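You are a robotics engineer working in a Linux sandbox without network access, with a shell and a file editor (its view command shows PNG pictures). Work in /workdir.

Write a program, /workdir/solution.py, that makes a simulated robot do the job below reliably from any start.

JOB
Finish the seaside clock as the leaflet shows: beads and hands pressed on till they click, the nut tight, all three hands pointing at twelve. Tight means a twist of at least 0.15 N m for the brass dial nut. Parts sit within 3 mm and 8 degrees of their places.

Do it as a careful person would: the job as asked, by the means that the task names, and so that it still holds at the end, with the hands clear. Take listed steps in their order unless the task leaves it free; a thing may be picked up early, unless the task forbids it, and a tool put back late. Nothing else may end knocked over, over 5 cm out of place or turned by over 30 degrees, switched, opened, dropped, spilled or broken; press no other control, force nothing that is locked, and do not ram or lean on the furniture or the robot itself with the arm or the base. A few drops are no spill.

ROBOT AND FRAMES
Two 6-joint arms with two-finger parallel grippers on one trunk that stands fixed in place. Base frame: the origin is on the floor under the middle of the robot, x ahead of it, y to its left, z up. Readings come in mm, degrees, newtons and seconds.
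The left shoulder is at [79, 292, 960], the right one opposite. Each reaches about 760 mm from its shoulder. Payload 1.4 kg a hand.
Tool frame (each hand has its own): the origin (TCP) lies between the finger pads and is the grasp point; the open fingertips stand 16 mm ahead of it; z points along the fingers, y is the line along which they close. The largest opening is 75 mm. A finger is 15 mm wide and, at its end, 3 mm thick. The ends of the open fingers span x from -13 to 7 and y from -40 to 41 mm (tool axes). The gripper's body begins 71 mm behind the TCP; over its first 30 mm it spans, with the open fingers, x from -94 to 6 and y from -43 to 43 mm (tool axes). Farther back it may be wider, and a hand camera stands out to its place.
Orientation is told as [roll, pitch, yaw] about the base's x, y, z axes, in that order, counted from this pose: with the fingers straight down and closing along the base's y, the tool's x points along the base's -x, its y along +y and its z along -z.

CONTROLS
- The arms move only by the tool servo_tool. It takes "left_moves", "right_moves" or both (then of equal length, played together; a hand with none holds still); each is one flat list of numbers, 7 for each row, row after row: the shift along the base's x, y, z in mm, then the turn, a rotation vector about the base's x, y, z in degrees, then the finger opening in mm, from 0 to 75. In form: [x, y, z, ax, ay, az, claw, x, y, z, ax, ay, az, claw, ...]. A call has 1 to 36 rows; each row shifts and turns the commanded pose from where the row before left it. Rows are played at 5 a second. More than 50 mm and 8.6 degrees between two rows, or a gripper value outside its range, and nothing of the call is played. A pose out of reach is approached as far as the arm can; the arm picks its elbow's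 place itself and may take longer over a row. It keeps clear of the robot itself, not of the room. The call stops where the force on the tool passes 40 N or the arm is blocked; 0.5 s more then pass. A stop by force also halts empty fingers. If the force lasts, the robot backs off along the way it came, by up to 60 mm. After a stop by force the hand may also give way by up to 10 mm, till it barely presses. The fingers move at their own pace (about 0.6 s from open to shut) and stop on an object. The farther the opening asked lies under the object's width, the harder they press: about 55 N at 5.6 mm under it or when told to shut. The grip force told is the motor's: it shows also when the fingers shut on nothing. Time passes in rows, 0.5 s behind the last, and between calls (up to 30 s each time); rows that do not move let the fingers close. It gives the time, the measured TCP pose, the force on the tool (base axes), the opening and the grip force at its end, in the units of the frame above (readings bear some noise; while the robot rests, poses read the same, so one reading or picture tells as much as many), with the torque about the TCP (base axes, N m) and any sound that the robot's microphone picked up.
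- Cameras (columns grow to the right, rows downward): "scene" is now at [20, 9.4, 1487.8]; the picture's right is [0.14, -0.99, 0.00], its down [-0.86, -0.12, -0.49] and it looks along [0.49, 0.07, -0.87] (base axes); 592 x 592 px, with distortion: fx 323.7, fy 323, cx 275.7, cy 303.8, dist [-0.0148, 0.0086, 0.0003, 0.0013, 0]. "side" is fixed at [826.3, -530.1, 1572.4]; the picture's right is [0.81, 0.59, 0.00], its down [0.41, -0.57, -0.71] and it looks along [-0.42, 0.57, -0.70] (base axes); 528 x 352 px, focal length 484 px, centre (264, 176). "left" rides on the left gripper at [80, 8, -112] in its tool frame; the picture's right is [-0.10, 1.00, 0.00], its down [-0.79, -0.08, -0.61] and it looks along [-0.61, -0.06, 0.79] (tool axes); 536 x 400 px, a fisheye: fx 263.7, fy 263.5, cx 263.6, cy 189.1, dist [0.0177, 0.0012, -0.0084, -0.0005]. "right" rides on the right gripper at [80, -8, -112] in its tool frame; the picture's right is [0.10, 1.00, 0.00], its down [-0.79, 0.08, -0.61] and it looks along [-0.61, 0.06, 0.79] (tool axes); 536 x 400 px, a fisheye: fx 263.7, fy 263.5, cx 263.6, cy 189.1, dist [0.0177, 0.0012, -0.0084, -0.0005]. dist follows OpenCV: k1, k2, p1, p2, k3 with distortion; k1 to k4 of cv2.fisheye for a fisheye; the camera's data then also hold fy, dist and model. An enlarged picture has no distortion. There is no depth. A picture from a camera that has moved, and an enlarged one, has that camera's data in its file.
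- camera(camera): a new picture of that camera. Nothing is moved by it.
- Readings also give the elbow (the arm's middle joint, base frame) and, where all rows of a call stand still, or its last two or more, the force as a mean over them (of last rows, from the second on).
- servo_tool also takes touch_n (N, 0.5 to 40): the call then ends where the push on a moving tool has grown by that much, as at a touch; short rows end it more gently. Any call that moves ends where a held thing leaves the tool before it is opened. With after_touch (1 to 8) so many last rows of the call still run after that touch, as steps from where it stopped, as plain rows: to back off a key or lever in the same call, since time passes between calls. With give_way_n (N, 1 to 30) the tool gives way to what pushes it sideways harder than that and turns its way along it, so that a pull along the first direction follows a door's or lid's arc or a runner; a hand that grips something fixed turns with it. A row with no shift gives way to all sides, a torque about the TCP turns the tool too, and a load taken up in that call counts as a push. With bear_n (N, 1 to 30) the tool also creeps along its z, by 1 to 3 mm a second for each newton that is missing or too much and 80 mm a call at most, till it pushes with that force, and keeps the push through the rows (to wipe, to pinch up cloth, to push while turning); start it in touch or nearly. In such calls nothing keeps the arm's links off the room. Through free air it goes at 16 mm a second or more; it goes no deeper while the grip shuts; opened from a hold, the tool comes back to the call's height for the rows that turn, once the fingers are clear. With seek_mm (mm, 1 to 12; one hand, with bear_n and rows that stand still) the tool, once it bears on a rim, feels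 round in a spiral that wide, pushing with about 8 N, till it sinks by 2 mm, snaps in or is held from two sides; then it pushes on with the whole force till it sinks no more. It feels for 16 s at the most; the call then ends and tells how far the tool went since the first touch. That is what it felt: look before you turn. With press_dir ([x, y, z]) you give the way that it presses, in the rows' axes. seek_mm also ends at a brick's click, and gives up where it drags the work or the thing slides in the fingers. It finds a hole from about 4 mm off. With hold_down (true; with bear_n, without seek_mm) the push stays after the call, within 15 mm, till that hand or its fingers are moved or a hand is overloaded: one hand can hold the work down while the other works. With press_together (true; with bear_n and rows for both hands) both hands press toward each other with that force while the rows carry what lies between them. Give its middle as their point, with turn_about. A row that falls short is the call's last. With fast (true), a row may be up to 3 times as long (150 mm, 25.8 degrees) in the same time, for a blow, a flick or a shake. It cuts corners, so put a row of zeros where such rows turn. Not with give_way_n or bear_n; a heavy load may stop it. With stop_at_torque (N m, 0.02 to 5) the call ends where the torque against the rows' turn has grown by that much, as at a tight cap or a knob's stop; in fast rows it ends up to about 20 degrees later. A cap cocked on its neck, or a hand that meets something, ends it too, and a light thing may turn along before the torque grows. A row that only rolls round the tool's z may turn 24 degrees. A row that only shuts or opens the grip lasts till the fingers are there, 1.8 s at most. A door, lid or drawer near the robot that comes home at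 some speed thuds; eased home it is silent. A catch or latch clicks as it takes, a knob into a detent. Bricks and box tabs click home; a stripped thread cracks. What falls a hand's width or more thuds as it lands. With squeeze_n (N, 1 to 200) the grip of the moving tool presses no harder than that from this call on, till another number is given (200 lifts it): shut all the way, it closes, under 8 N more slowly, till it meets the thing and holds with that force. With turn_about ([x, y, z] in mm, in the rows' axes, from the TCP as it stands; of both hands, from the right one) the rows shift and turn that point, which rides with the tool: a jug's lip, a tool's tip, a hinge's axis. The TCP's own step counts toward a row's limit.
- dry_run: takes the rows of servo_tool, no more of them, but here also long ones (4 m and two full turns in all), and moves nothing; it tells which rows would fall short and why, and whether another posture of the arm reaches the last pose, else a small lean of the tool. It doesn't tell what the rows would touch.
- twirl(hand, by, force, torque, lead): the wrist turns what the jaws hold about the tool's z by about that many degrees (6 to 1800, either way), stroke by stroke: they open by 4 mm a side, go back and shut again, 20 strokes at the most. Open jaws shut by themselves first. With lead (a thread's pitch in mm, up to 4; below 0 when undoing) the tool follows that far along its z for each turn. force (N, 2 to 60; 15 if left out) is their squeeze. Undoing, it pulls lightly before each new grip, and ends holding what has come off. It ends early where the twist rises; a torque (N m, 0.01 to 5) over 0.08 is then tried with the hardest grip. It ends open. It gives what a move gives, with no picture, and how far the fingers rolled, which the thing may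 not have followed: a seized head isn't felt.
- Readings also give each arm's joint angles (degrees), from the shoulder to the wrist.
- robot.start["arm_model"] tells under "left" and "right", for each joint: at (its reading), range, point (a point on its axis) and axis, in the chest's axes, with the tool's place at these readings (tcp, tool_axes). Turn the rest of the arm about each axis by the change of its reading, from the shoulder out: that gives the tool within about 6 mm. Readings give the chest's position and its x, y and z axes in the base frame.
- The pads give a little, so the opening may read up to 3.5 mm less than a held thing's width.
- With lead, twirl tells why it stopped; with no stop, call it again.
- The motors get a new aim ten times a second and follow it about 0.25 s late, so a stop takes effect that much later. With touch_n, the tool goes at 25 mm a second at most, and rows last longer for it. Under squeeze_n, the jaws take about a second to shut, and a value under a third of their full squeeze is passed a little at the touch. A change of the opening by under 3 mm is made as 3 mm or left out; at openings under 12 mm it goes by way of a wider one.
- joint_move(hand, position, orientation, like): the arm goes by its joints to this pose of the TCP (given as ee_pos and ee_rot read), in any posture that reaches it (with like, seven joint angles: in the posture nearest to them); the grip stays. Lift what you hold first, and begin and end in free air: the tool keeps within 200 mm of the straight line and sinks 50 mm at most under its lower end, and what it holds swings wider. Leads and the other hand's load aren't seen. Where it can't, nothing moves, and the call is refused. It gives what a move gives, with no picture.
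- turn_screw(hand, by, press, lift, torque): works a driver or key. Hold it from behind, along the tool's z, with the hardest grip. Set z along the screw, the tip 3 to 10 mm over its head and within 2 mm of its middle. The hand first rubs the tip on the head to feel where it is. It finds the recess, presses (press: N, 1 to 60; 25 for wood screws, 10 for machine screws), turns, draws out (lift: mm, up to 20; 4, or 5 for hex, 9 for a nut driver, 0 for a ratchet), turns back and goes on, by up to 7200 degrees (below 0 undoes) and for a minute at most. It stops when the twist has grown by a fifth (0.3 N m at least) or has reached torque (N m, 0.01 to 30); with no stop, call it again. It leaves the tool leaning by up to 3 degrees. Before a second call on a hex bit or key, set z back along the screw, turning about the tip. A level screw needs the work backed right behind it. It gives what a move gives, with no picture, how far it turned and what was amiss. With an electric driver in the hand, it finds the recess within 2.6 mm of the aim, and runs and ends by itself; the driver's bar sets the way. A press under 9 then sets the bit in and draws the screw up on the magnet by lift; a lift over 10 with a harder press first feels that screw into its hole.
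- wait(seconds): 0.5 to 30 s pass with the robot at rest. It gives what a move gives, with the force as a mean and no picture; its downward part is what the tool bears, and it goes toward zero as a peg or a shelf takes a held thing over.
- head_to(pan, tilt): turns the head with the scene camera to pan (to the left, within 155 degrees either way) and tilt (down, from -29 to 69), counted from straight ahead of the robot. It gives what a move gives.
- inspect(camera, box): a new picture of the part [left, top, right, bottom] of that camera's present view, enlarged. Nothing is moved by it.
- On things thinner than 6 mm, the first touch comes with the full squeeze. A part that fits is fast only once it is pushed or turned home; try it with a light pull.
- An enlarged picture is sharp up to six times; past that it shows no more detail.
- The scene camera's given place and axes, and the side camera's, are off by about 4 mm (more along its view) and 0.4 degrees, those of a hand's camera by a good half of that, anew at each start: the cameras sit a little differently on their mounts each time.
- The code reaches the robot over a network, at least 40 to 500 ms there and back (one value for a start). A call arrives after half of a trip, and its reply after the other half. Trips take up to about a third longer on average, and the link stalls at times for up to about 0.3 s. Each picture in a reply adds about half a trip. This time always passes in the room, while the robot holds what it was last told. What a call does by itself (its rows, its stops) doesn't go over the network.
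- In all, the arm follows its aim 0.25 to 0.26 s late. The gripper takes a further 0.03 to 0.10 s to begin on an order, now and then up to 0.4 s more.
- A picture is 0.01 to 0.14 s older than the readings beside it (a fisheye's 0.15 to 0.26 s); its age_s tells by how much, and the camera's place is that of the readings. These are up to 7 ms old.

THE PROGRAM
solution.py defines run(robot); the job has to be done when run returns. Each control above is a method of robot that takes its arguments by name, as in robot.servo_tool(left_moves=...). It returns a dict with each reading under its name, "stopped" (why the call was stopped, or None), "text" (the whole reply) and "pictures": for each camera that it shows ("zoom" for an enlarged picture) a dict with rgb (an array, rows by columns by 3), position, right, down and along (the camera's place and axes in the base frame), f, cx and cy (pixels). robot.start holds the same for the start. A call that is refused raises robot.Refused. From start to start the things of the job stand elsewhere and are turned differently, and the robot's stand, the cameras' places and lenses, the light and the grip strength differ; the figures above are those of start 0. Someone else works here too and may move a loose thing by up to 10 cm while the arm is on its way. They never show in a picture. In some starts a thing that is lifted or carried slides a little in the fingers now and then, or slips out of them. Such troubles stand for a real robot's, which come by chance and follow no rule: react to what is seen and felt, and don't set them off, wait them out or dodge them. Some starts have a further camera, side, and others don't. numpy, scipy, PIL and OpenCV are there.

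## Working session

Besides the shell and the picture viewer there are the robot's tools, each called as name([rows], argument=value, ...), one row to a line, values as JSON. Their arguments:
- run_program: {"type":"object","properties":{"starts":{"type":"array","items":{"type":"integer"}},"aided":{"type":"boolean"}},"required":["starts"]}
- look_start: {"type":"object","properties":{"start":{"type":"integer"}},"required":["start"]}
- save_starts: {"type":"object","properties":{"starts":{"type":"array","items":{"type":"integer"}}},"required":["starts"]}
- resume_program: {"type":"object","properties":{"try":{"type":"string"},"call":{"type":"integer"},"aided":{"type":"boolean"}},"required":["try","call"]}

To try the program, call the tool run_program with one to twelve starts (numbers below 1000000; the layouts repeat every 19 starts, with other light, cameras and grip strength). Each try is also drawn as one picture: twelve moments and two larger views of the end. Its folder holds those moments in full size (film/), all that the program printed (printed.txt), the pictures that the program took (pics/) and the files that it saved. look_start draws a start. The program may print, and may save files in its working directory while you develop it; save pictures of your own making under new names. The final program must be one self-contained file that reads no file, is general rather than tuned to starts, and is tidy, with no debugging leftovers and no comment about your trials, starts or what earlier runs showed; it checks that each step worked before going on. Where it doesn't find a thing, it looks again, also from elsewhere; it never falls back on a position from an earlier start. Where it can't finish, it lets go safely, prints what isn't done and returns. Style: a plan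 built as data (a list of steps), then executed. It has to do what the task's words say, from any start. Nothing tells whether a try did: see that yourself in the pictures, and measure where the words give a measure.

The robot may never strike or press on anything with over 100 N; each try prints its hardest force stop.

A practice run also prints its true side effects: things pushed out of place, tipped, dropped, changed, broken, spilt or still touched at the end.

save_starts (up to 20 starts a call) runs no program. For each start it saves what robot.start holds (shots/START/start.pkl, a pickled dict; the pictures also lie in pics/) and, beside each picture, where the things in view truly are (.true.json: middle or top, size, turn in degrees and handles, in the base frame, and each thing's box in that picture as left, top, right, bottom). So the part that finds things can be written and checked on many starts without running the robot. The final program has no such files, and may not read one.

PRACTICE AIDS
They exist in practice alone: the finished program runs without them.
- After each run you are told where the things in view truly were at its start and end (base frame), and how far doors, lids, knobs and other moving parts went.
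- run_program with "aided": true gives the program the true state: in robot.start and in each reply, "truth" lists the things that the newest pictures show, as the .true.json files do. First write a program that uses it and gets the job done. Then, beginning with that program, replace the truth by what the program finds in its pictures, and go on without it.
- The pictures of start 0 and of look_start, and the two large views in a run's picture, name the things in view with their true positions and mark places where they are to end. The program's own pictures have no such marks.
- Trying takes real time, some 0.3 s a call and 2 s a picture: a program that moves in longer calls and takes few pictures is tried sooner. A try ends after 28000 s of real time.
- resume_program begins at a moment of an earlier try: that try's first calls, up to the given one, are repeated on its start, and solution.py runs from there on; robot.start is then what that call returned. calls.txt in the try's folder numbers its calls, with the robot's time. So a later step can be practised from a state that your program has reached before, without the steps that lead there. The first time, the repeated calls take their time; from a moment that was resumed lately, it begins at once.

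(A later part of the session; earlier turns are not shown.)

```bash
cd /workdir && cat src/e_arm.py src/g_plan.py
```

```text
# ------------------------------------------------------------------- arms

TIP_CORNER = np.array([6.3, 1.5, 15.3])
FINGER_END = np.array([[7, 0, 14.5], [6.5, 0, 15.6], [5.5, 0, 16], [-4, 0, 16], [-5.5, 0, 15.3], [-35, 0, -10]])
# Cuts through a finger: z, x of its back and its thickness.
FINGER_CUTS = np.array([[-71, -90, 35], [-27, -52, 15], [-12, -36, 8], [15.3, -5, 3]])
TRAVEL_Z = 835.0


def finger_cut(z, side, opening, count=2):
    """Points on the inner and outer face of a finger, in the tool's frame."""
    back, thickness = (np.interp(z, FINGER_CUTS[:, 0], column) for column in FINGER_CUTS.T[1:])
    return [(x, side * (opening / 2 + y), z) for x in np.linspace(back, 6.5, count) for y in (0, thickness)]


def tool_heading(hand, T):
    """The heading of a tool pose, counted so that it does not jump within the wrist's range."""
    outward = radial(hand, T[:3, 3])[0]
    return outward + wrap(heading_of(T[:3, 1]) - 90 - outward)


def tool_tilt(axes):
    return float(np.degrees(np.arcsin(-axes[2, 0])))


def aloft(T):
    """A tool pose, raised to the height of travel; near the robot's base also moved away from that."""
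    return shifted(T, (UP + [np.interp(T[0, 3], [230, 290], [0.6, 0]), 0, 0]) * max(TRAVEL_Z - T[2, 3], 0))


def jacobian(hand, q, point):
    """mm and degrees that a tool point moves for each degree of each joint."""
    frames = chain(hand, q)
    at = apply(frames[-1], point)
    axes = [F[:3, :3] @ a for F, a in zip(frames, JOINT_AXES)]
    return np.array([np.r_[np.radians(np.cross(a, at - F[:3, 3])), a] for a, F in zip(axes, frames)]).T


class Link:
    """The robot, its newest readings and what it has heard."""

    def __init__(self, robot):
        self.robot, self.readings, self.heard = robot, robot.start, ""
        self.lenses = {name: View(p) for name, p in robot.start["pictures"].items()}

    def call(self, control, **arguments):
        try:
            reply = getattr(self.robot, control)(**arguments)
        except self.robot.Refused as refusal:
            raise Stopped(f"{control} was refused: {refusal}") from refusal
        self.heard += reply.get("heard") or ""
        if control == "servo_tool":
            self.readings = reply
        return reply

    def wide(self, camera):
        return View(self.call("camera", camera=camera)["pictures"][camera])

    def enlarge(self, camera, T, point, radius):
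        """An enlarged picture of a ball round a point, from a camera whose pose is T."""
        lens = self.lenses[camera]
        h, w = lens.rgb.shape[:2]
        half = np.clip(lens.f[0] * np.arctan(radius / np.linalg.norm(point - T[:3, 3])), 30, 135)
        u, v = np.clip(lens.project(point, T), half, [w - half, h - half])
        box = [int(u - half), int(v - half), int(u + half), int(v + half)]
        return View(self.call("inspect", camera=camera, box=box)["pictures"]["zoom"])


class Arm:
    """One arm: where it truly is, learnt from pictures of the dial, and how to get it somewhere."""

    PLAY = np.array([0.2, 0.03, 0.0, 0.0, 0.05, 0.05])
    STICTION = np.array([0.18, 0.7, 0.3, 0.18, 0.25, 0.25])
    JITTER = np.array([0.1, 0.12, 0.14, 0.15, 0.1, 0.1])
    STIFFNESS = np.array([80.0, 80.0, 80.0, 10.0, 10.0, 10.0])
    # joint offsets, shift of the foot, shift and turn of the hand, sag of the shoulder
    SPREAD = np.array([2.0] * 6 + [10.0, 10.0, 4.0] + [2.0] * 3 + [0.3] * 3 + [0.5])

    def __init__(self, link, hand):
        self.link, self.hand = link, hand
        self.q = joints_for(hand, self._read())[0]
        self.links, self.lead, self.stiction = self.q.copy(), np.zeros(6), self.STICTION.copy()
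        self.mount = inverse(self._read()) @ link.lenses[hand].T
        self.claw = min(self.opening, 75.0)
        self.errors, self.sightings, self.last_miss = np.zeros(len(self.SPREAD)), [], None
        self.unreached = []

    def reading(self, name):
        return self.link.readings[f"{self.hand}_{name}"]

    def _read(self):
        R = Rotation.from_euler("xyz", self.reading("ee_rot"), degrees=True).as_matrix()
        return pose(self.reading("ee_pos"), R @ TOOL_DOWN)

    def _model(self, q, errors):
        sag = np.array([0, errors[15] * np.sin(np.radians(q[1])), 0, 0, 0, 0])
        T = forward(self.hand, q + errors[:6] + sag) @ pose(errors[9:12], turn(errors[12:15]))
        return shifted(T, errors[6:9])

    def tool_at(self, q):
        T = self._model(q, self.errors)
        if self.last_miss is None:
            return T
        where, miss = self.last_miss
        return stepped(T, miss * np.exp(-np.sum((T[:3, 3] - where) ** 2) / 150.0 ** 2))

    @property
    def tool(self):
        return self.tool_at(self.links)

    @property
    def camera(self):
        return self.tool @ self.mount

    @property
    def opening(self):
        return self.reading("grip_width")

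    def joints_to(self, goal, rounds=4):
        """The joint readings at which the tool truly has this pose, and the spare length of the arm."""
        aim = goal
        for _ in range(rounds):
            q = joints_for(self.hand, aim)[0]
            aim = (goal @ inverse(self.tool_at(q))) @ forward(self.hand, q)
        return joints_for(self.hand, aim)

    def learn(self, T):
        """Take in a true pose of the tool."""
        scale = np.array([0.7] * 3 + [0.15] * 3)

        def misfit(errors):
            rows = [difference(seen, self._model(q, errors)) / scale for q, seen in self.sightings]
            return np.concatenate(rows + [errors / self.SPREAD])

        if all(np.abs(self.links - q).max() > 8 for q, _ in self.sightings):
            self.sightings.append((self.links.copy(), T))
            self.errors = least_squares(misfit, self.errors, loss="soft_l1", x_scale=self.SPREAD, max_nfev=6).x
        self.last_miss = T[:3, 3], difference(T, self._model(self.links, self.errors))

    def correct(self, shift):
        """Take in that the tool is by so much beside where it was thought to be."""
        T = shifted(self.tool, shift)
        self.last_miss = T[:3, 3], difference(T, self._model(self.links, self.errors))

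    def look(self, point, radius):
        view = self.link.enlarge(self.hand, self.camera, point, radius)
        view.T = self.camera
        for side in (-1, 1):
            cuts = [view.project(finger_cut(z, side, self.opening), self.mount) for z in FINGER_CUTS[:, 0]]
            view.blinds += [np.vstack(pair) for pair in zip(cuts, cuts[1:])]
        return view

    def sight(self, dial, reach, settled=True):
        """Find the hand's true pose from the dial's print; once the arm is known, a wide miss is the dial's move."""
        camera = dial.locate(self.look(dial.centre, 100 + reach), self.camera, reach)
        if camera is None:
            return False
        on_dial = inverse(dial.T) @ camera @ inverse(self.mount)
        told = self._model(self.links, self.errors) @ inverse(on_dial)
        drift = difference(told, dial.T)
        if settled and (np.hypot(*drift[:2]) > 5 or abs(drift[5]) > 1.5):
            dial.T = stepped(dial.T, drift * [1, 1, 0, 0, 0, 1])
        self.learn(dial.T @ on_dial)
        return True

    def _tip_ray(self, view, side, opening):
        """The line of sight, in the tool's frame, that grazes a fingertip."""
        Z, Y = np.meshgrid(np.arange(28, -4, -0.1), side * (opening / 2 + np.arange(-9, 14, 0.1)), indexing="ij")
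        grid = np.stack([np.full(Z.shape, TIP_CORNER[0]), Y, Z], -1)
        shade = blur(view.sample(grid, T=self.mount).max(-1), 1.5)
        limit = (np.percentile(shade[-40:], 15) + np.median(shade[:80])) / 2
        labels, _ = ndimage.label(ndimage.binary_opening(shade < limit, iterations=3))
        finger = labels == np.argmax(np.bincount(labels[-1], minlength=2)[1:]) + 1
        rows = np.flatnonzero(finger.any(1))
        if len(rows) < 20:
            return None
        return unit(grid[rows[0], int(round(np.flatnonzero(finger[rows[12]]).mean()))] - self.mount[:3, 3])

    def measure_mount(self):
        """Find where the camera sits relative to the fingertips."""
        rays, tips = [], []
        for claw in (72, 20, 60, 35, 66, 46):
            opening = self.grip(claw, rows=3)
            view = self.look(apply(self.tool, [5, 0, 12]), opening / 2 + 16)
            for side in (-1, 1):
                ray = self._tip_ray(view, side, opening)
                if ray is not None:
                    rays.append(ray)
                    tips.append(TIP_CORNER * [1, side, 1] + [0, side * opening / 2, 0])
            if len(rays) >= 6:
                fit = least_squares(lambda eye: np.cross(rays, tips - eye).ravel(), self.mount[:3, 3],
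                                    loss="cauchy", f_scale=0.2)
                if np.sum(np.linalg.norm(fit.fun.reshape(-1, 3), axis=1) < 0.3) >= 5:
                    self.mount[:3, 3] = fit.x
                    return
        raise Trouble(f"the {self.hand} camera does not show the fingertips")

    # Motion. The command leads the motors by their stiction or load, and the motors lead the links by their play.

    def follow(self):
        """Take in the newest readings; gives how far the motors went."""
        q = joints_for(self.hand, self._read())[0]
        moved, self.q = q - self.q, q
        self.links = np.clip(self.links, q - self.PLAY, q + self.PLAY)
        return moved

    def _send(self, legs, speed, rest=1, **options):
        """Change the joints' command leg by leg; the last leg is a straight line of the tool."""
        command, steps = self.q + self.lead, []
        for leg in legs:
            first, command = forward(self.hand, command), command + leg
            whole = difference(forward(self.hand, command), first)
            count = int(np.ceil(max(np.linalg.norm(whole[:3]) / speed, np.linalg.norm(whole[3:]) / 6.0, 1e-3)))
            steps += [whole / count] * count
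        steps += [np.zeros(6)] * rest
        self.lead = self.lead + np.sum(legs, 0)
        for k in range(0, len(steps), 36):
            rows = [float(x) for step in steps[k:k + 36] for x in (*step, self.claw)]
            reply = self.link.call("servo_tool", **{f"{self.hand}_moves": rows}, **options)
            self.lead = self.lead - self.follow()
            stop = reply["stopped"] or next((key for key in reply if "out of reach" in key), None)
            if stop:
                self.lead = np.zeros(6)
                if "left the tool" in stop:
                    raise Trouble(f"the part slipped from the {self.hand} hand")
                raise Stopped(f"the {self.hand} arm was stopped: {stop}")

    def drive(self, change, speed=30.0, touching=False, **options):
        """Turn the links by so much, and keep the other joints still."""
        way = np.sign(change)
        play = way * self.PLAY - (self.q - self.links)
        way_of_motor = np.where(way == 0, np.sign(play) * (np.abs(play) > 0.12), way)
        take_up = play * (way_of_motor != 0) + way_of_motor * self.stiction - self.lead
        reversed_ = way_of_motor * self.lead < -0.3 * self.stiction
        self._send([take_up + change] if np.abs(change).max() < 3 else [take_up, change], speed, **options)
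        if touching:
            return
        excess = (self.lead - way_of_motor * self.stiction) * (way_of_motor != 0)
        if np.abs(change).max() > 5:
            self.lead = np.clip(self.lead - excess, -self.stiction, self.stiction)
        else:
            wider = np.clip(self.stiction + 0.25 * way_of_motor * excess * reversed_,
                            0.5 * self.STICTION, 2.0 * self.STICTION)
            self.lead = self.lead - 0.6 * excess + way_of_motor * (wider - self.stiction)
            self.stiction = wider

    def move(self, goal, **options):
        change = self.joints_to(goal)[0] - self.links
        self.drive(np.where(np.abs(change) > 0.1, change, 0.0), **options)

    def load_lead(self, q, point, force):
        """How far the command has to lead the joints for a push straight down at a tool point."""
        return np.degrees(-np.degrees(jacobian(self.hand, q, point)[2]) / 1000 * force / self.STIFFNESS)

    def trace(self, poses, point=np.zeros(3), force=0.0, speed=30.0, **options):
        """Lead the tool through a row of poses in one go, pushing down at a tool point all the while."""
        links, command, legs = self.links, self.q + self.lead, []
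        slack = command - links - self.load_lead(links, point, force)
        for T in poses:
            goal = self.joints_to(T)[0]
            slack = np.where(np.abs(goal - links) > 0.1, np.sign(goal - links) * (self.PLAY + self.stiction), slack)
            links = goal
            legs.append(links + slack + self.load_lead(links, point, force) - command)
            command = command + legs[-1]
        self._send(legs, speed, **options)
        if not force:
            self.lead = np.clip(slack, -self.stiction, self.stiction)

    def _route(self, *goals):
        """Poses that lead up, across and down through the goals and that the robot says it can follow, or None."""
        ends = [aloft(self.tool), aloft(goals[0])]
        across = [aloft(self.tool_at(q)) for q in np.linspace(*(self.joints_to(T)[0] for T in ends), 4)[1:-1]]
        for detour in (np.zeros(3), [30, 0, 10], [60, 0, 50]):
            route = [ends[0], *(shifted(T, detour) for T in across), ends[1], *goals]
            aims = [forward(self.hand, q) for q in [self.q + self.lead] + [self.joints_to(T)[0] for T in route]]
            rows = [float(x) for a, b in zip(aims, aims[1:]) for x in (*difference(b, a), self.claw)]
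            if "fall short" not in self.link.call("dry_run", **{f"{self.hand}_moves": rows})["text"]:
                return route
        self.unreached.append(goals[-1])
        return None

    def can_travel(self, *goals):
        return self._route(*goals) is not None

    def travel(self, goal):
        route = self._route(goal)
        if route is None:
            raise Trouble(f"the {self.hand} arm finds no way")
        try:
            self.trace(route)
        except Stopped:
            self.unreached.append(goal)
            raise

    def sinking(self, point):
        """How a tool point moves for each mm that the shoulder alone lowers it, and the degrees that this takes."""
        way = jacobian(self.hand, self.links, point)[:3, 1]
        return way / -way[2], 1 / -way[2]

    def settle(self, goal, point, within=0.4, height=0.6, slant=-UP, tries=10):
        """Bring a tool point near its place in the goal pose, stirring as few joints as will do."""
        W = np.diag(1 / np.array([within, within, height, 1.5, 1.5, 1.5]))
        W[:2, 2] = slant[:2] / within
        for attempt in range(tries + 1):
            now = self.tool
            miss = W @ np.r_[apply(goal, point) - apply(now, point), difference(goal, now)[3:]]
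            if max(np.hypot(*miss[:2]), abs(miss[2]), np.linalg.norm(miss[3:])) < 1 + 0.05 * attempt:
                return True
            if attempt == tries:
                return False
            J, best = W @ jacobian(self.hand, self.links, point), (np.inf,)
            for mask in range(1, 64):
                used = [j for j in range(6) if mask >> j & 1]
                change = np.zeros(6)
                change[used] = np.linalg.solve(J[:, used].T @ J[:, used] + 0.1 * np.eye(len(used)), J[:, used].T @ miss)
                doubt = (change != 0) * (self.JITTER + 0.1 * self.stiction + 0.5 * self.PLAY)
                cost = np.sum((miss - J @ change) ** 2) + np.sum((J * doubt) ** 2)
                if cost < best[0]:
                    best = cost, change
            self.drive(best[1], speed=10.0)

    def sink(self, point, depth):
        """Lower a tool point with the shoulder alone, onto whatever lies under it."""
        self.drive(np.eye(6)[1] * self.sinking(point)[1] * depth, speed=2.5, touching=True)

    def press(self, point, force, rest=2):
        """Push straight down at a tool point that already bears on something; no force lets the arm go slack."""
        lead = self.load_lead(self.links, point, force)
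        lead += np.sign(lead) * self.stiction * (np.abs(lead) > 0.1)
        self._send([lead - self.lead], 15.0, rest)

    def grip(self, opening, rows=1, **options):
        """Set the fingers; gives the opening that they reach."""
        self.claw = float(opening)
        self._send([], 1.0, rows, **options)
        return self.opening


# ------------------------------------------------------------------ grasps

Way = namedtuple("Way", "cost arm grip goal")
NO_WAY = Way(np.inf, None, None, None)
TILTS = range(-36, 45, 4)
FINGER_ROOM = 12.0


def cheapest(ways):
    return min(ways, key=lambda way: way.cost, default=NO_WAY)


def as_held(part, tool):
    return part._replace(T=inverse(tool) @ part.T)


class Grip(namedtuple("Grip", "heading tilt pinch", defaults=[None])):
    """How the fingers meet a part. In a tight place they pinch it with their corners, from deep (0) to barely (1)."""

    @property
    def axes(self):
        return attitude(self.heading, self.tilt)

    @property
    def point(self):
        """The point of the fingers' ends that goes beside the part's middle."""
        return np.array([np.clip(1 + self.tilt / 7.5, -3, 5) if self.pinch is None else -4, 0, 16])

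    def width(self, part):
        return np.ptp(apply(part.T, part.kind.shape.hub.hull) @ self.axes[:, 1])

    def on(self, part):
        """The tool's pose on a part."""
        shape, axes, point = part.kind.shape.hub, self.axes, self.point
        by_faces = abs(axes[:, 1] @ part.T[:3, 2]) > 0.7
        highest = shape.radius / 2 if by_faces else abs(part.T[2, 2]) * shape.height / 2 - 2.3
        tips = np.interp(self.pinch or 0, [0, 1], [-0.45 * shape.drop(part.T[:3, :3]), highest])
        return pinned(middle_of(part) + UP * (tips - ((FINGER_END - point) @ axes[2]).min()), point, axes)


@lru_cache
def tool_outline(width):
    """Points on the tool, both open and shut on this width, and the room that each of them needs."""
    fingers = [point for z in (15.3, 13, 10, 6, 0, -8, -16, -27, -45, -71) for side in (-1, 1)
               for opening in (width, width + FINGER_ROOM) for point in finger_cut(z, side, opening, 4)]
    body = [(x, y, z) for x in (-94, -44, 6) for y in (-80, 0, 80) for z in (-75, -110)]
    camera = np.vstack([circle(8), circle(8)[:, [0, 2, 1]]]) * 22 + [80, 0, -112]
    points = np.vstack([fingers, body, camera])
    return points, np.interp(points[:, 2], [-71, 5], [6.0, 0.5])


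def strain(arm, bench, T, width):
    """What speaks against a tool pose; infinite where it is out of reach or the tool would touch something."""
    if joints_for(arm.hand, T)[1] < -15:
        return np.inf
    cost = ((tool_tilt(T) - 12) / 20) ** 2
    for goal in (aloft(T), T):
        q, spare = arm.joints_to(goal, 1)
        room = min((q - JOINT_LOW).min(), (JOINT_HIGH - q).min())
        if spare < 3 or room < 3:
            return np.inf
        cost += 5 / spare + (5 / room) ** 2 + (q[5] / 90) ** 2 + (q[4] / 40) ** 2
    points, needs = tool_outline(round(width))
    gap = np.min([bench.clearance(apply(T, points), apply(T, [0, 0, 16])),
                  clearance(ROBOT_BASE, apply(T, points) - arm.errors[6:9]),
                  clearance(ROBOT_BASE, apply(forward(arm.hand, q), points))] / needs)
    cost += sum(30 * np.exp(-np.sum((difference(T, goal) / [20, 20, 60, 8, 8, 8]) ** 2)) for goal in arm.unreached)
    return cost + 3 / gap ** 2 if gap > 1 else np.inf


def headings_for(arm, point, step=15):
    return radial(arm.hand, point)[0] + step * np.arange(-(105 // step), 105 // step + 1)


def grip_headings(arm, part, tilt):
    """The headings in which the fingers can close on a part, each with what speaks against it."""
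    if not part.kind.shape.round:
        return [(heading_of(part.T[:3, 0]) + side + offset, (offset / 30) ** 2 + side / 180)
                for side in (0, 180) for offset in range(-45, 46, 9) if abs(offset) <= max(20 + tilt, 20)]
    if lies_flat(part):
        return [(heading, 0.0) for heading in headings_for(arm, middle_of(part))]
    sides = (0, 180, 90, 270) if abs(lean_of(part) - 90) < FLAT else (0, 180)
    return [(heading_of(part.T[:3, 2]) + side + offset, (offset / 6) ** 2)
            for side in sides for offset in (-20, -10, 0, 10, 20)]


def ways_to_take(arm, bench, part, pinch=None):
    """The grips in which an arm can take a part; of those that hold it alike, only the best."""
    ways = []
    for tilt in TILTS:
        grips = [(Grip(heading, tilt, pinch), cost) for heading, cost in grip_headings(arm, part, tilt)]
        found = [Way(cost + strain(arm, bench, grip.on(part), grip.width(part)), arm, grip, None) for grip, cost in grips]
        ways += [cheapest(found)] if part.kind.shape.round and lies_flat(part) else found
    return [way for way in ways if way.cost < np.inf]


def way_to_reach(arms, bench, part):
    """The best grip on a part that is in its place on the dial."""
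    way = cheapest(way for arm in arms for way in ways_to_take(arm, bench, part))
    if way.cost == np.inf:
        raise Trouble(f"the place of the {part.kind.name} is out of reach")
    return way


def way_to_seat(arm, bench, load, step):
    """The best way to put a held part on its post; the goal is the part's pose in the dial's frame."""
    seat = bench.dial.T @ step.pose
    spins = [0.0]
    if load.kind.shape.round:
        spins = headings_for(arm, seat[:3, 3]) - tool_heading(arm.hand, seat @ inverse(load.T))
    ways = []
    for spin in spins:
        goal = step.pose @ pose([0, 0, 0], turn([0, 0, spin]))
        T = shifted(bench.dial.T @ goal @ inverse(load.T), 3 * UP)
        ways.append(Way(strain(arm, bench, T, 2 * load.kind.shape.radius), arm, None, goal))
    return cheapest(ways)


def resting_places(arm, bench, part, taker):
    """For each tilt of the tool, the best free spot at which an arm can put a part down for the taker."""
    def bother(spot):
        return (sum(((radial(one.hand, spot)[1] - 330) / 60) ** 2 for one in (arm, taker))
                + (max(340 - spot[0], 0) / 40) ** 2 + level_distance(spot, middle_of(part)) / 200)

    def way(spot, grip):
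        T = grip.on(part._replace(T=pose(spot)))
        return Way(bother(spot) + strain(arm, bench, T, 2 * part.kind.shape.radius), arm, grip, spot)

    spots = []
    for spot in sorted(bench.free_spots(np.abs(part.kind.shape.hull).max() + 18), key=bother):
        if len(spots) < 5 and all(level_distance(spot, other) > 40 for other in spots):
            spots.append(spot)
    places = [cheapest(way(spot, Grip(heading, tilt)) for spot in spots for heading in headings_for(arm, spot, 35))
              for tilt in TILTS]
    return [place for place in places if place.cost < np.inf]


def way_to_rest(places, load):
    """The place at which a held part comes to lie best: upright, or else on its side, or else upside down."""
    def awkwardness(place):
        lean = angle_between(place.grip.axes @ load.T[:3, 2], UP)
        return min((lean / 8) ** 2, 20 + ((lean - 90) / 5) ** 2, 45 + ((180 - lean) / 8) ** 2)

    return cheapest(place._replace(cost=place.cost + awkwardness(place)) for place in places)


def way_to_fetch(arms, bench, part, step, relay_cost):
    """How to take a part, and the arm that is to have it next. A way with no goal means: lay it down better first."""
    ideal = way_to_reach(arms, bench, part._replace(T=bench.dial.T @ step.pose))
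    for pinch in (None, 0, 0.5, 1):
        takes = sorted((way for arm in arms for way in ways_to_take(arm, bench, part, pinch)), key=lambda way: way.cost)
        if takes:
            break
    if not takes:
        raise Trouble(f"the {part.kind.name} is out of reach")
    direct = NO_WAY
    for take in takes if lean_of(part) < FLAT and pinch is None else ():
        if take.cost + ideal.cost < direct.cost:
            seating = way_to_seat(take.arm, bench, as_held(part, take.grip.on(part)), step)
            direct = cheapest([direct, take._replace(cost=take.cost + seating.cost, goal=seating.goal)])
    if direct.cost < takes[0].cost + ideal.cost + relay_cost:
        return direct, direct.arm
    relays = []
    for arm in {take.arm for take in takes}:
        places = resting_places(arm, bench, part, ideal.arm if lean_of(part) < FLAT else arm)
        relays += [take._replace(cost=take.cost + way_to_rest(places, as_held(part, take.grip.on(part))).cost)
                   for take in takes if take.arm is arm]
    way = cheapest(relays) if cheapest(relays).cost < np.inf else direct
    if way.cost == np.inf:
        raise Trouble(f"there is no room to lay the {part.kind.name} down")
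    return way, ideal.arm if lean_of(part) < FLAT else way.arm


def widest_stroke(arms, bench, part):
    """The grip from which a seated part can be turned farthest clockwise; the goal is that angle."""
    ways = []
    for arm, tilt in itertools.product(arms, range(0, 41, 5)):
        outward, half = radial(arm.hand, middle_of(part))[0], 0
        while half < 80 and all(strain(arm, bench, Grip(outward + side * (half + 10), tilt).on(part),
                                       2 * part.kind.shape.radius) < 4.5 for side in (-1, 1)):
            half += 10
        if half:
            ways.append(Way(tilt - half, arm, Grip(outward + half, tilt), 2 * half))
    if not ways:
        raise Trouble(f"the {part.kind.name} is out of reach")
    return cheapest(ways)
```

```bash
cd /workdir && cat src/h_job.py
```

```text
# --------------------------------------------------------------------- job

# How far a part may be from where it is thought to be: mm along and degrees about x, y and z.
ON_GROUND = np.diag([4.0, 4.0, 0.25, 0.3, 0.3, 5.0])
BY_SIZE = np.diag([8.0, 8.0, 8.0, 0.3, 0.3, 5.0])
IN_HAND = np.diag([0.5, 0.5, 1.5, 2.0, 2.0, 3.0])
ON_POST = np.diag([0.15, 0.15, 3.0, 1.0, 1.0, 5.0])
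NUDGES = [(0, 0), (0, 0), (0, 0), (0.9, 0), (-0.9, 0), (0, 0.8), (0, -0.8), (1.7, 0), (-1.7, 0), (0, 0)]
PUSHES = (6, 9, 12, 16, 20, 24, 28, 31)
SEATED = 2.4
NUT_PUSH = 10.0
# The twist asked for, and room for the wrist's own friction.
TIGHT = 0.15 + 0.1
ATTEMPTS = 8


def station(arm, outward, reach, z, tilt):
    """A tool pose on an arm's own side, at this bearing and distance from its foot."""
    heading = outward if arm.hand == "left" else -outward
    return pose([*(SHOULDER[arm.hand] + level(heading) * reach)[:2], z], attitude(heading, tilt))


class Job:
    """Carries out the steps of the plan."""

    def __init__(self, robot):
        self.link = Link(robot)
        self.arms = [Arm(self.link, hand) for hand in HANDS]
        self.arm, self.load, self.dial, self.bench = None, None, None, None
        self.scene, self.scene_error = None, None

    # Getting ready

    def prepare(self):
        for arm in self.arms:
            self.use(arm)
            arm.move(station(arm, 10, 240, 930, 10))
            arm.measure_mount()
        self.use(None)
        self.find_dial()
        self.bench = Bench(self.dial)
        for arm in self.arms:
            self.use(arm)
            self.calibrate()

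    def use(self, arm):
        """Make this arm the working one; the other gets out of its way and out of the scene camera's."""
        if self.arm not in (None, arm):
            self.arm.travel(station(self.arm, 35, 190, 1000, 5))
        self.arm = arm

    def find_dial(self):
        for head in (None, (0, 60), (20, 55), (-20, 55), (0, 45)):
            if head:
                self.link.call("head_to", pan=head[0], tilt=head[1])
            wide = self.link.wide("scene")
            rough = spot_dial(wide)
            if rough is None:
                continue
            self.scene, view = wide.T, self.link.enlarge("scene", wide.T, rough, 115)
            if self.dial:
                view.T = self.scene_error @ view.T
                if self.dial.follow(view, rough):
                    return
                continue
            told = view.T
            try:
                self.dial = Dial(view, rough)
            except Trouble:
                continue
            self.scene_error = view.T @ inverse(told)
            return
        raise Trouble("the dial is not to be seen")

    def calibrate(self):
        """Learn the arm's errors by sighting the dial from a fan of poses."""
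        arm, side = self.arm, 1 if self.arm.hand == "left" else -1
        bearing, distance = radial(arm.hand, self.dial.centre)
        arm.claw = 75.0
        for reach, height, tilt, aside, glance in (
                (min(distance - 20, 480), 110, 15, 0, 0), (max(distance - 230, 280), 120, 25, 0, 0),
                (min(distance - 40, 430), 90, 10, 0, 25), (min(distance - 40, 420), 110, 15, 25, -25),
                (300, 110, 20, 40, -35), (325, 65, -22, 0, 0)):
            point = SHOULDER[arm.hand] + level(bearing + side * aside) * reach
            arm.move(pose([*point[:2], DIAL_Z + height], attitude(bearing + side * glance, tilt)))
            arm.sight(self.dial, 14 if arm.sightings else 40, settled=False)
        if len(arm.sightings) < 3:
            raise Trouble(f"the {arm.hand} camera does not show the dial")

    # Looking

    def sight(self):
        if not (self.arm.sight(self.dial, 8) or self.arm.sight(self.dial, 30)):
            raise Trouble("the dial is not where it was")
        self.bench.update()

    def scene_view(self, point, radius):
        view = self.link.enlarge("scene", self.scene, apply(inverse(self.scene_error), point), radius)
        view.T = self.scene_error @ view.T
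        return view

    def scene_tiles(self, xs, ys):
        self.use(None)
        points = apply(self.bench.frame, level_grid(xs, ys, 757).reshape(-1, 3))
        return [Finder(self.scene_view(point, 125), point, self.bench.ground) for point in points]

    def peer_at(self, point, kind):
        """Take in what lies round a point, with a hand's camera."""
        ways = [Way(strain(arm, self.bench, T, 60), arm, None, T) for arm in self.arms
                for heading in headings_for(arm, point, 35) for tilt in (-28, -16, -4, 8, 20, 32)
                for T in [pinned(point, np.array([-25, 0, 75]), attitude(heading, tilt))]]
        way = cheapest(ways)
        if way.cost == np.inf:
            return
        self.use(way.arm)
        self.arm.claw = 75.0
        if self.arm.can_travel(way.goal):
            self.arm.travel(way.goal)
            finder = Finder(self.arm.look(point, 110), point, self.bench.ground)
            self.bench.note(finder.everything(90, [kind]), finder.view.eye, sure=True)

    def searches(self, kind):
        """Ever wider looks for a kind of part."""
        for ys in ((-360, -180, 0, 160, 300), (-520, 480)):
            tiles = self.scene_tiles((-125, 50), ys)
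            for leaning in ([], [kind]):
                parts = [part for tile in tiles for part in tile.everything(125, leaning)]
                yield self.bench.note(parts, tiles[0].view.eye)
        doubtful = [middle_of(part) for part in self.bench.loose if part.score < SURE and part.kind.shape is kind.shape]
        sweep = level_grid((-170, -50, 70), np.arange(-420, 421, 120), 750).reshape(-1, 3)
        for point in [*doubtful, *apply(self.bench.frame, sweep)]:
            yield self.peer_at(point, kind)

    def find(self, step):
        """The handiest loose part for a step."""
        def bother(part):
            return level_distance(middle_of(part), apply(self.dial.T, step.post.foot)) + 3 * lean_of(part) - 300 * part.score

        for _ in itertools.chain([None], self.searches(step.kind)):
            parts = [part for part in self.bench.loose if part.kind is step.kind]
            if parts:
                return min(parts, key=bother)
        raise Trouble(f"no {step.kind.name} is to be seen")

    def refit(self, part, doubt, reach):
        """A part as the hand's camera shows it, near where it is thought to be."""
        hub, middle = part.kind.shape.hub, middle_of(part)
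        view = self.arm.look(middle, hub.radius + reach + 4)
        coarse, fine, fits = Edges(view, middle, 3), Edges(view, middle, 8), []
        for span in (0.6, reach):
            T = coarse.search(hub, part.T, span)[1]
            ray = unit(T[:3, 3] - view.eye)
            miss, along = np.array([T[:3, 3] - part.T[:3, 3], ray]) / np.diag(doubt)[:3]
            T = fine.refine(hub, shifted(T, -ray * (miss @ along) / (along @ along)), doubt)
            fits.append(Part(part.kind, T, (coarse.score(hub, T) + fine.score(hub, T)) / 2))
        return max(fits, key=lambda fit: fit.score)

    def off_twelve(self, part):
        """By how many degrees a part's blade points to the left of twelve, as seen between the wide open fingers."""
        shape = part.kind.shape
        if shape.round:
            return 0.0
        self.arm.grip(72, rows=3)
        middle = apply(part.T, shape.blade[-1] / 2)
        edges = Edges(self.arm.look(middle, shape.blade[-1, 0] / 2 + 15), middle, 4)
        poses = [pose(part.T[:3, 3], turn([0, 0, self.dial.heading + spin]) @ turn([0, droop, 0]))
                 for spin in np.arange(-40, 40.1, 0.5) for droop in (0, 2, 4)]
        T = max(poses, key=lambda T: edges.search(shape, T, 0.3)[0])
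        return wrap(heading_of(edges.refine(shape, T, ON_POST)[:3, 0]) - self.dial.heading)

    def gauge(self, part, trust):
        """A loose part, seen anew; its apparent size also tells how high the hand truly is."""
        seen = self.refit(part, BY_SIZE, 5)
        if seen.score < SHOWS:
            raise Trouble(f"the {part.kind.name} is not where it was")
        shift = trust * np.clip(middle_of(part) - middle_of(seen), -8, 8) * UP
        self.arm.correct(shift)
        return seen._replace(T=at_height(shifted(seen.T, shift), part.kind.shape.middle, self.arm.camera[:3, 3],
                                         middle_of(part)[2]))

    def identify(self, part, view):
        """What a close picture shows at the place of a part, or None."""
        finder, middle = Finder(view, middle_of(part), self.bench.ground), middle_of(part)
        kinds = [kind for kind in KINDS if kind.shape is part.kind.shape]
        seen = finder.recognise(middle, kinds, 16, least=SHOWS)
        if seen is None or seen.score < SURE or not lies_flat(part):
            seen = finder.recognise(middle, kinds, 16, True, least=SHOWS)
        return seen

    def examine(self, part):
        """Look closely at a loose part; gives what truly lies there, or None."""
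        view = self.arm.look(middle_of(part), np.abs(part.kind.shape.hull).max() + 22)
        seen = self.identify(part, view)
        self.bench.forget(part)
        if seen is None:
            self.bench.empty_spots.append(middle_of(part))
            return None
        self.bench.note([seen], view.eye, sure=True)
        return self.bench.rested(seen, view.eye)

    def on_post(self, step):
        """The step's part if it is on its post, or None."""
        self.sight()
        shape, seat = step.kind.shape, self.dial.T @ step.pose
        low = -5.0 if step.fastening == "screw" else 0.0
        view = self.arm.look(seat[:3, 3], shape.radius + 12 + step.post.ledges[0] - step.seat)
        edges = Edges(view, seat[:3, 3], 3)
        poses = [shifted(seat, UP * z) for z in np.arange(low - 1, step.post.ledges[0] - step.seat + 1, 0.4)]
        T = max(poses, key=lambda T: edges.search(shape.hub, T, 0.6)[0] * (0.5 + colour_score(view, step.kind, T)))
        part = self.refit(Part(step.kind, T, 0.0), ON_POST, 1.5)
        return part if part.score > SHOWS else None

    # Handling

    @property
    def carried(self):
        return self.load._replace(T=self.arm.tool @ self.load.T)

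    def check_load(self):
        """See how the part sits in the fingers by now; tells whether it shows."""
        seen = self.refit(self.carried, IN_HAND, 6)
        if self.arm.opening < 4:
            raise Trouble(f"the {seen.kind.name} has slipped from the fingers")
        if seen.score < SHOWS + 0.05:
            middle, across = middle_of(self.carried), self.arm.tool[:3, 1]
            tipped = [self.carried._replace(T=pinned(middle, middle, turn(across * angle)) @ self.carried.T)
                      for angle in (-30, -15, 15, 30)]
            best = max((self.refit(part, IN_HAND, 6) for part in tipped), key=lambda fit: fit.score)
            seen = best if best.score > seen.score + 0.15 else seen
        if seen.score > SHOWS:
            self.load = as_held(seen, self.arm.tool)
        return seen.score > SHOWS

    def shut_on(self, part, grip):
        if abs(self.arm.grip(0, rows=2) + 1.5 - grip.width(part)) > 3.5:
            raise Trouble(f"the fingers did not shut on the {part.kind.name}")

    def pick(self, part, grip):
        """Take up a loose part; tells whether it lay as it was thought to."""
        arm = self.arm
        arm.claw = min(grip.width(part) + 2.5 * FINGER_ROOM, 75.0)
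        if not arm.can_travel(shifted(grip.on(part), 28 * UP), grip.on(part)):
            return False
        arm.travel(shifted(grip.on(part), 28 * UP))
        found = self.examine(part)
        if found is None or found.kind is not part.kind or not alike(found, part):
            return False
        part = self.gauge(found, 0.9)
        arm.claw = grip.width(part) + FINGER_ROOM
        arm.move(shifted(grip.on(part), 16 * UP), speed=10)
        arm.move(shifted(grip.on(part), 2 * UP), speed=6)
        for _ in range(4):
            arm.settle(grip.on(part), grip.point, within=0.9, height=0.7, tries=4)
            part = self.gauge(part, 0.7)
            miss = apply(arm.tool, grip.point) - apply(grip.on(part), grip.point)
            if np.hypot(*miss[:2]) < 2 and abs(miss[2]) < 1.2:
                break
        self.shut_on(part, grip)
        self.load = as_held(self.refit(part, ON_GROUND, 3), arm.tool)
        self.bench.forget(found)
        arm.move(shifted(arm.tool, 14 * UP), speed=5)
        return True

    def let_go(self):
        self.load = None
        self.arm.grip(min(self.arm.opening + FINGER_ROOM, 75.0), rows=2)

    def withdraw(self):
        self.arm.move(shifted(self.arm.tool, np.clip(TRAVEL_Z + 10 - self.arm.tool[2, 3], 0, 22) * UP), speed=8)

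    def put_down(self, taker):
        """Lay the held part on a free spot, as nearly upright as the wrist allows."""
        arm, shape = self.arm, self.load.kind.shape
        way = way_to_rest(resting_places(arm, self.bench, self.carried, taker), self.load)
        if way.cost == np.inf:
            raise Trouble(f"there is no room to put the {self.load.kind.name} down")

        def resting():
            T = pinned(way.goal, middle_of(self.load), way.grip.axes)
            lowest = min(apply(T @ self.load.T, shape.hull)[:, 2].min(), apply(T, FINGER_END)[:, 2].min() - 1)
            return shifted(T, UP * (way.goal[2] - lowest))

        arm.travel(shifted(resting(), 12 * UP))
        self.check_load()
        arm.move(resting(), speed=4)
        part = self.carried
        self.let_go()
        self.withdraw()
        self.examine(part)

    def fetch(self, step):
        """Get a part for the step into the fingers, turning it over or passing it to the other arm as needed."""
        relay_cost = 4.0
        for _ in range(14):
            part = self.find(step)
            way, taker = way_to_fetch(self.arms, self.bench, part, step, relay_cost)
            self.use(way.arm)
            if not self.pick(part, way.grip):
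                continue
            if way.goal is not None:
                return
            self.put_down(taker)
            relay_cost *= 2
        raise Trouble(f"the {step.kind.name} cannot be got into a grip that fits")

    def thread(self, step):
        """Lower the held part over its post, down to its seat, and let go of it."""
        arm, way = self.arm, way_to_seat(self.arm, self.bench, self.load, step)
        if way.cost == np.inf:
            raise Trouble(f"{step.post.name} is out of reach in this grip")
        ledges = np.array([z - step.seat for z in step.post.ledges if z > step.seat + 2])
        ledge = ledges[0]

        def over(offset):
            return shifted(self.dial.T @ way.goal @ inverse(self.load.T), offset)

        arm.travel(over(UP * (ledge + 14)))
        self.sight()
        if not self.check_load() or strain(arm, self.bench, over(4 * UP), 2 * step.kind.shape.radius) == np.inf:
            raise Trouble(f"the {step.kind.name} has shifted in the fingers")
        for nudge in NUDGES:
            point = self.load.T[:3, 3]
            slant = arm.sinking(point)[0]
            hover = UP * ledge - 2.5 * slant + turn([0, 0, tool_heading(arm.hand, arm.tool)]) @ [*nudge, 0]
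            arm.settle(over(hover), point, within=1.0, height=1.0, slant=slant, tries=4)
            self.sight()
            arm.settle(over(hover), point, within=0.35, height=1.2, slant=slant)
            arm.sink(point, 6.5)
            if ledge > 6.5:
                arm.drive(arm.joints_to(over(0 * UP))[0] - arm.links, speed=3, touching=True)
            arm.press(point, 3)
            self.sight()
            self.check_load()
            height = step.gap(self.carried)
            arm.press(point, 0)
            if height < max(0.5 * ledges[-1], 1.9) or self.clicked:
                return self.let_go()
            ledge, T = ledges[np.argmin(np.abs(ledges - height))], self.carried.T
            rests = at_height(T, np.zeros(3), arm.camera[:3, 3], T[2, 3] + ledge - height)
            self.load = as_held(self.load._replace(T=rests), arm.tool)
            arm.move(shifted(arm.tool, 3 * UP), speed=3)
        raise Trouble(f"the {step.kind.name} does not go over {step.post.name}")

    # Making fast

    @property
    def clicked(self):
        return "snap" in self.link.heard

    def seated(self, step):
        part = self.on_post(step)
        if part is None or step.gap(part) > SEATED:
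            raise Trouble(f"the {step.kind.name} does not sit on {step.post.name}")
        return part

    def take_again(self, part, grip):
        """Shut the fingers on a part that is on its post; gives the part as they hold it."""
        if not any(self.arm.settle(grip.on(part), grip.point, within=slack, height=0.8 * slack, tries=6)
                   for slack in (1.0, 1.2, 1.5)):
            raise Trouble(f"the fingers do not get round the {part.kind.name}")
        self.shut_on(part, grip)
        return as_held(part, self.arm.tool)

    def turned(self, angles):
        """The tool's pose, turned clockwise about the arbor by each of these angles."""
        axis = self.dial.centre
        return [pinned(axis, axis, turn([0, 0, -angle])) @ self.arm.tool for angle in angles]

    def click(self, step):
        """Point the part at twelve if it has a blade, and press it home, harder and harder, till it clicks."""
        arm = self.arm
        for attempt in range(7):
            part = self.seated(step)
            askew = self.off_twelve(part)
            if self.clicked and abs(askew) < 5:
                return
            point = self.take_again(part, Grip(tool_heading(arm.hand, arm.tool), tool_tilt(arm.tool))).T[:3, 3]
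            if abs(askew) > min(2 + 0.7 * attempt, 5):
                arm.trace(self.turned(np.linspace(0, askew, int(abs(askew) / 2) + 2)[1:]))
            else:
                for force in itertools.takewhile(lambda _: not self.clicked, PUSHES):
                    arm.press(point, force)
                arm.press(point, 0)
            self.let_go()
        raise Trouble(f"the {step.kind.name} did not click in its place")

    def stroke(self, point, sweep):
        """Turn the held nut by this angle or till it is tight; gives the greatest twist that it took."""
        arm, first = self.arm, tool_heading(self.arm.hand, self.arm.tool)
        poses, twist = self.turned(np.arange(3, sweep + 1, 3)), 0.0
        arm.press(point, NUT_PUSH)
        try:
            arm.trace(poses, point, NUT_PUSH, stop_at_torque=TIGHT)
        except Stopped:
            self.sight()
            poses = self.turned(np.arange(2, min(sweep - first + tool_heading(arm.hand, arm.tool), 50), 2))
            arm.press(point, NUT_PUSH)
            for T in itertools.takewhile(lambda _: twist < TIGHT + 0.1, poses):
                arm.trace([T], point, NUT_PUSH)
                twist = max(twist, arm.reading("wrist_torque")[2])
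        arm.press(point, 0)
        self.let_go()
        return twist

    def screw(self, step):
        """Turn the nut down onto the collar, stroke by stroke, till it is tight."""
        part = self.seated(step)
        _, arm, grip, sweep = widest_stroke(self.arms, self.bench, part)
        self.use(arm)
        arm.claw = grip.width(part) + FINGER_ROOM
        arm.travel(shifted(grip.on(part), 4 * UP))
        for _ in range(3600 // sweep):
            twist = self.stroke(self.take_again(self.seated(step), grip).T[:3, 3], sweep)
            if twist > TIGHT and self.seated(step).T[2, 3] < DIAL_Z + COLLAR.shape.height + 0.8:
                return
            headings = np.linspace(tool_heading(arm.hand, arm.tool), grip.heading, 12)
            arm.trace([shifted(grip._replace(heading=heading).on(part), 2 * UP) for heading in headings])
        raise Trouble("the nut does not get tight")

    # Whole steps

    def resume(self, step):
        """Seat a part that an earlier attempt left on its post; tells whether there is one."""
        seat = Part(step.kind, self.dial.T @ step.pose, 0.0)
        way = way_to_reach(self.arms, self.bench, seat)
        self.use(way.arm)
        self.arm.claw = way.grip.width(seat) + FINGER_ROOM
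        self.arm.travel(shifted(way.grip.on(seat), UP * (step.post.ledges[0] - step.seat + 14)))
        part = self.on_post(step)
        if part and step.gap(part) > SEATED:
            self.load = self.take_again(part, way.grip)
            self.withdraw()
            self.thread(step)
        return part is not None

    def carry_out(self, step, again):
        if not (again and self.resume(step)):
            self.link.heard = ""
            self.fetch(step)
            self.thread(step)
        if step.fastening:
            getattr(self, step.fastening)(step)
        self.withdraw()
        self.bench.fitted.append(as_held(self.seated(step), self.dial.T))
        self.bench.update()

    def recover(self):
        """Get the working hand clear and empty, and look at the bench anew."""
        arm = self.arm
        if arm and self.bench:
            if self.clicked or not self.load or arm.opening < 4:
                self.let_go()
            self.withdraw()
        if self.bench:
            self.use(None)
            self.find_dial()
            self.bench.empty_spots.clear()
            next(self.searches(None))
        if self.load:
            self.use(arm)
            self.put_down(arm)

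    def persist(self, action):
        """Do something, and again after setting things right where it goes wrong."""
        for attempt in range(ATTEMPTS):
            try:
                if attempt:
                    self.recover()
                return action(attempt > 0)
            except Trouble:
                if attempt == ATTEMPTS - 1:
                    raise


def run(robot):
    job, steps = Job(robot), list(PLAN)
    try:
        job.persist(lambda _: job.prepare())
        while steps:
            job.persist(lambda again: job.carry_out(steps[0], again))
            del steps[0]
        job.persist(lambda _: job.use(None))
        print("The clock is finished.")
    except Trouble as trouble:
        print(f"Stopped: {trouble}. Not done: {'; '.join(map(str, steps)) or 'moving the arm away'}.")
        with suppress(Trouble):
            job.recover()
            job.use(None)
```

```bash
cd /workdir && cat reg.py v.py ed.py lint.py; ls runs | tail -8
```

```text
"""survey + examine regression"""
from dev import *
from S import *
import re,sys,time
from multiprocessing import Pool
def bench_of(e):
    d=Dial.__new__(Dial); d.T=e['dial']; b=Bench(d); b.frame=e['frame']; b.update(); return b
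def ps(p): return 'None' if p is None else '%s%.2f%s'%(p.kind.name[0],p.score,'' if lean_of(p)<10 else '/%d'%lean_of(p))
def survey(d):
    L=runlog(d); T=[e for e in L if e['tag']=='tile'][:10]
    if not T or 'frame' not in T[0]: return d+' no tiles'
    b=bench_of(T[0]); lay=int(d.split('start')[1])%19; t0=time.process_time()
    b.note([p for e in T for p in Finder(e['v'],e['P'],b.ground).everything(125,LEAN)],T[0]['v'].eye)
    c,a=board(lay); M=pose([*c,0],turn([0,0,a]))@inverse(b.frame); left=list(b.loose); miss=[]; sc=[]
    for t in things(lay):
        k=[k for k in KINDS[:6] if k.name.split()[0] in t['name'].split() and ('bead' in k.name)==('bead' in t['name'])]
        if not k: continue
        m=[i for i,p in enumerate(left) if level_distance(apply(M,middle_of(p)),np.array(t['centre']))<12 and p.kind is k[0] and abs(lean_of(p)-t['tilt'])<25]
        if m: sc.append(left.pop(m[0]).score)
        else: miss.append('%s/%d'%(k[0].name,t['tilt']))
    return '%s L%d %.0fs min %.2f miss %s other %s'%(d,lay,time.process_time()-t0,min(sc),miss,[ps(p) for p in left])
def exam(d):
    L=runlog(d); out=[]
    for l in open(f'runs/{d}/log.txt'):
        m=re.match(r' *examine (\d+) ',l)
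        if not m: continue
        e=L[int(m[1])]
        if 'frame' not in e: continue
        j=Job.__new__(Job); j.bench=bench_of(e); p=Part(kind_of(e['kind']),e['T0'],0)
        s=j.identify(p,e['v']); was=None if l.strip().endswith('None') else Part(p.kind,e['T'],0)
        same=s is not None and was is not None and s.kind is was.kind and alike(s,was)
        out.append(ps(s) if same else '[%s:%s was %s]'%(m[1],ps(s),ps(was)))
    return d+' '+' '.join(out)
LEAN=KINDS if 'lean' in sys.argv[1] else ()
if __name__=='__main__':
    ds=[os.path.basename(x) for a in sys.argv[2:] for x in sorted(glob.glob('runs/'+a+'*'))]
    cv2.setNumThreads(0)
    for r in Pool(2).imap(exam if sys.argv[1]=='exam' else survey,ds): print(r,flush=True)
from dev import *
import sys
ims=[]; size=330; cols=4
for a in sys.argv[1:]:
    if a.startswith('s='): size=int(a[2:]); cols=1400//size
    elif '_' in a: L=runlog(a)
    else:
        raw=a.endswith('r'); e=L[int(a.rstrip('r'))]; v=e['v']
        im=overlay(v,kind_of(e['kind']).shape,e['T']) if 'kind' in e and not raw else v.rgb.copy()
        if not raw:
            for o in v.blinds: cv2.polylines(im,[cv2.convexHull(np.rint(o).astype(np.int32))],True,(255,0,255),1)
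        cv2.putText(im,a,(5,25),0,.8,(255,255,0),2); ims.append(im)
grid(ims,'pics/g.png',min(cols,len(ims)),size)
def sub(f,a,b):
    f='src/'+f; s=open(f).read(); assert s.count(a)==1,(f,a,s.count(a)); open(f,'w').write(s.replace(a,b))
def between(f,a,b,new):
    f='src/'+f; s=open(f).read(); i=s.index(a); j=s.index(b,i) if b else len(s); open(f,'w').write(s[:i]+new+s[j:])
import ast,sys,builtins,re
src=open('S.py').read(); t=ast.parse(src)
import S
names=set(dir(S))|set(dir(builtins))
def bound(n):
    b=set()
    for x in ast.walk(n):
        if isinstance(x,ast.Name) and not isinstance(x.ctx,ast.Load): b.add(x.id)
        if isinstance(x,ast.arg): b.add(x.arg)
        if isinstance(x,(ast.FunctionDef,ast.ClassDef)): b.add(x.name)
        if isinstance(x,ast.ExceptHandler) and x.name: b.add(x.name)
    return b
fs=[f for n in t.body for f in ([n] if isinstance(n,ast.FunctionDef) else [m for m in n.body if isinstance(m,ast.FunctionDef)] if isinstance(n,ast.ClassDef) else [])]
for f in fs:
    b=bound(f); loads={x.id for x in ast.walk(f) if isinstance(x,ast.Name) and isinstance(x.ctx,ast.Load)}
    for x in loads-b-names: print('undefined',f.name,x)
    for x in b-loads-{f.name,'_','self'}: print('unused local',f.name,x)
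for w in {f.name for f in fs}|{n for n in dir(S) if not n.startswith('__')}|set(re.findall(r'self\.(\w+)',src)):
    if len(re.findall(r'\b%s\b'%w,src))<2 and not w.startswith('__'): print('once',w)
for i,l in enumerate(src.split('\n')):
    if len(l)>120: print('long',i+1,len(l))
017_start0
018_start0
018_start5
019_start38
019_start42
019_start45
019_start46
020_start0
```

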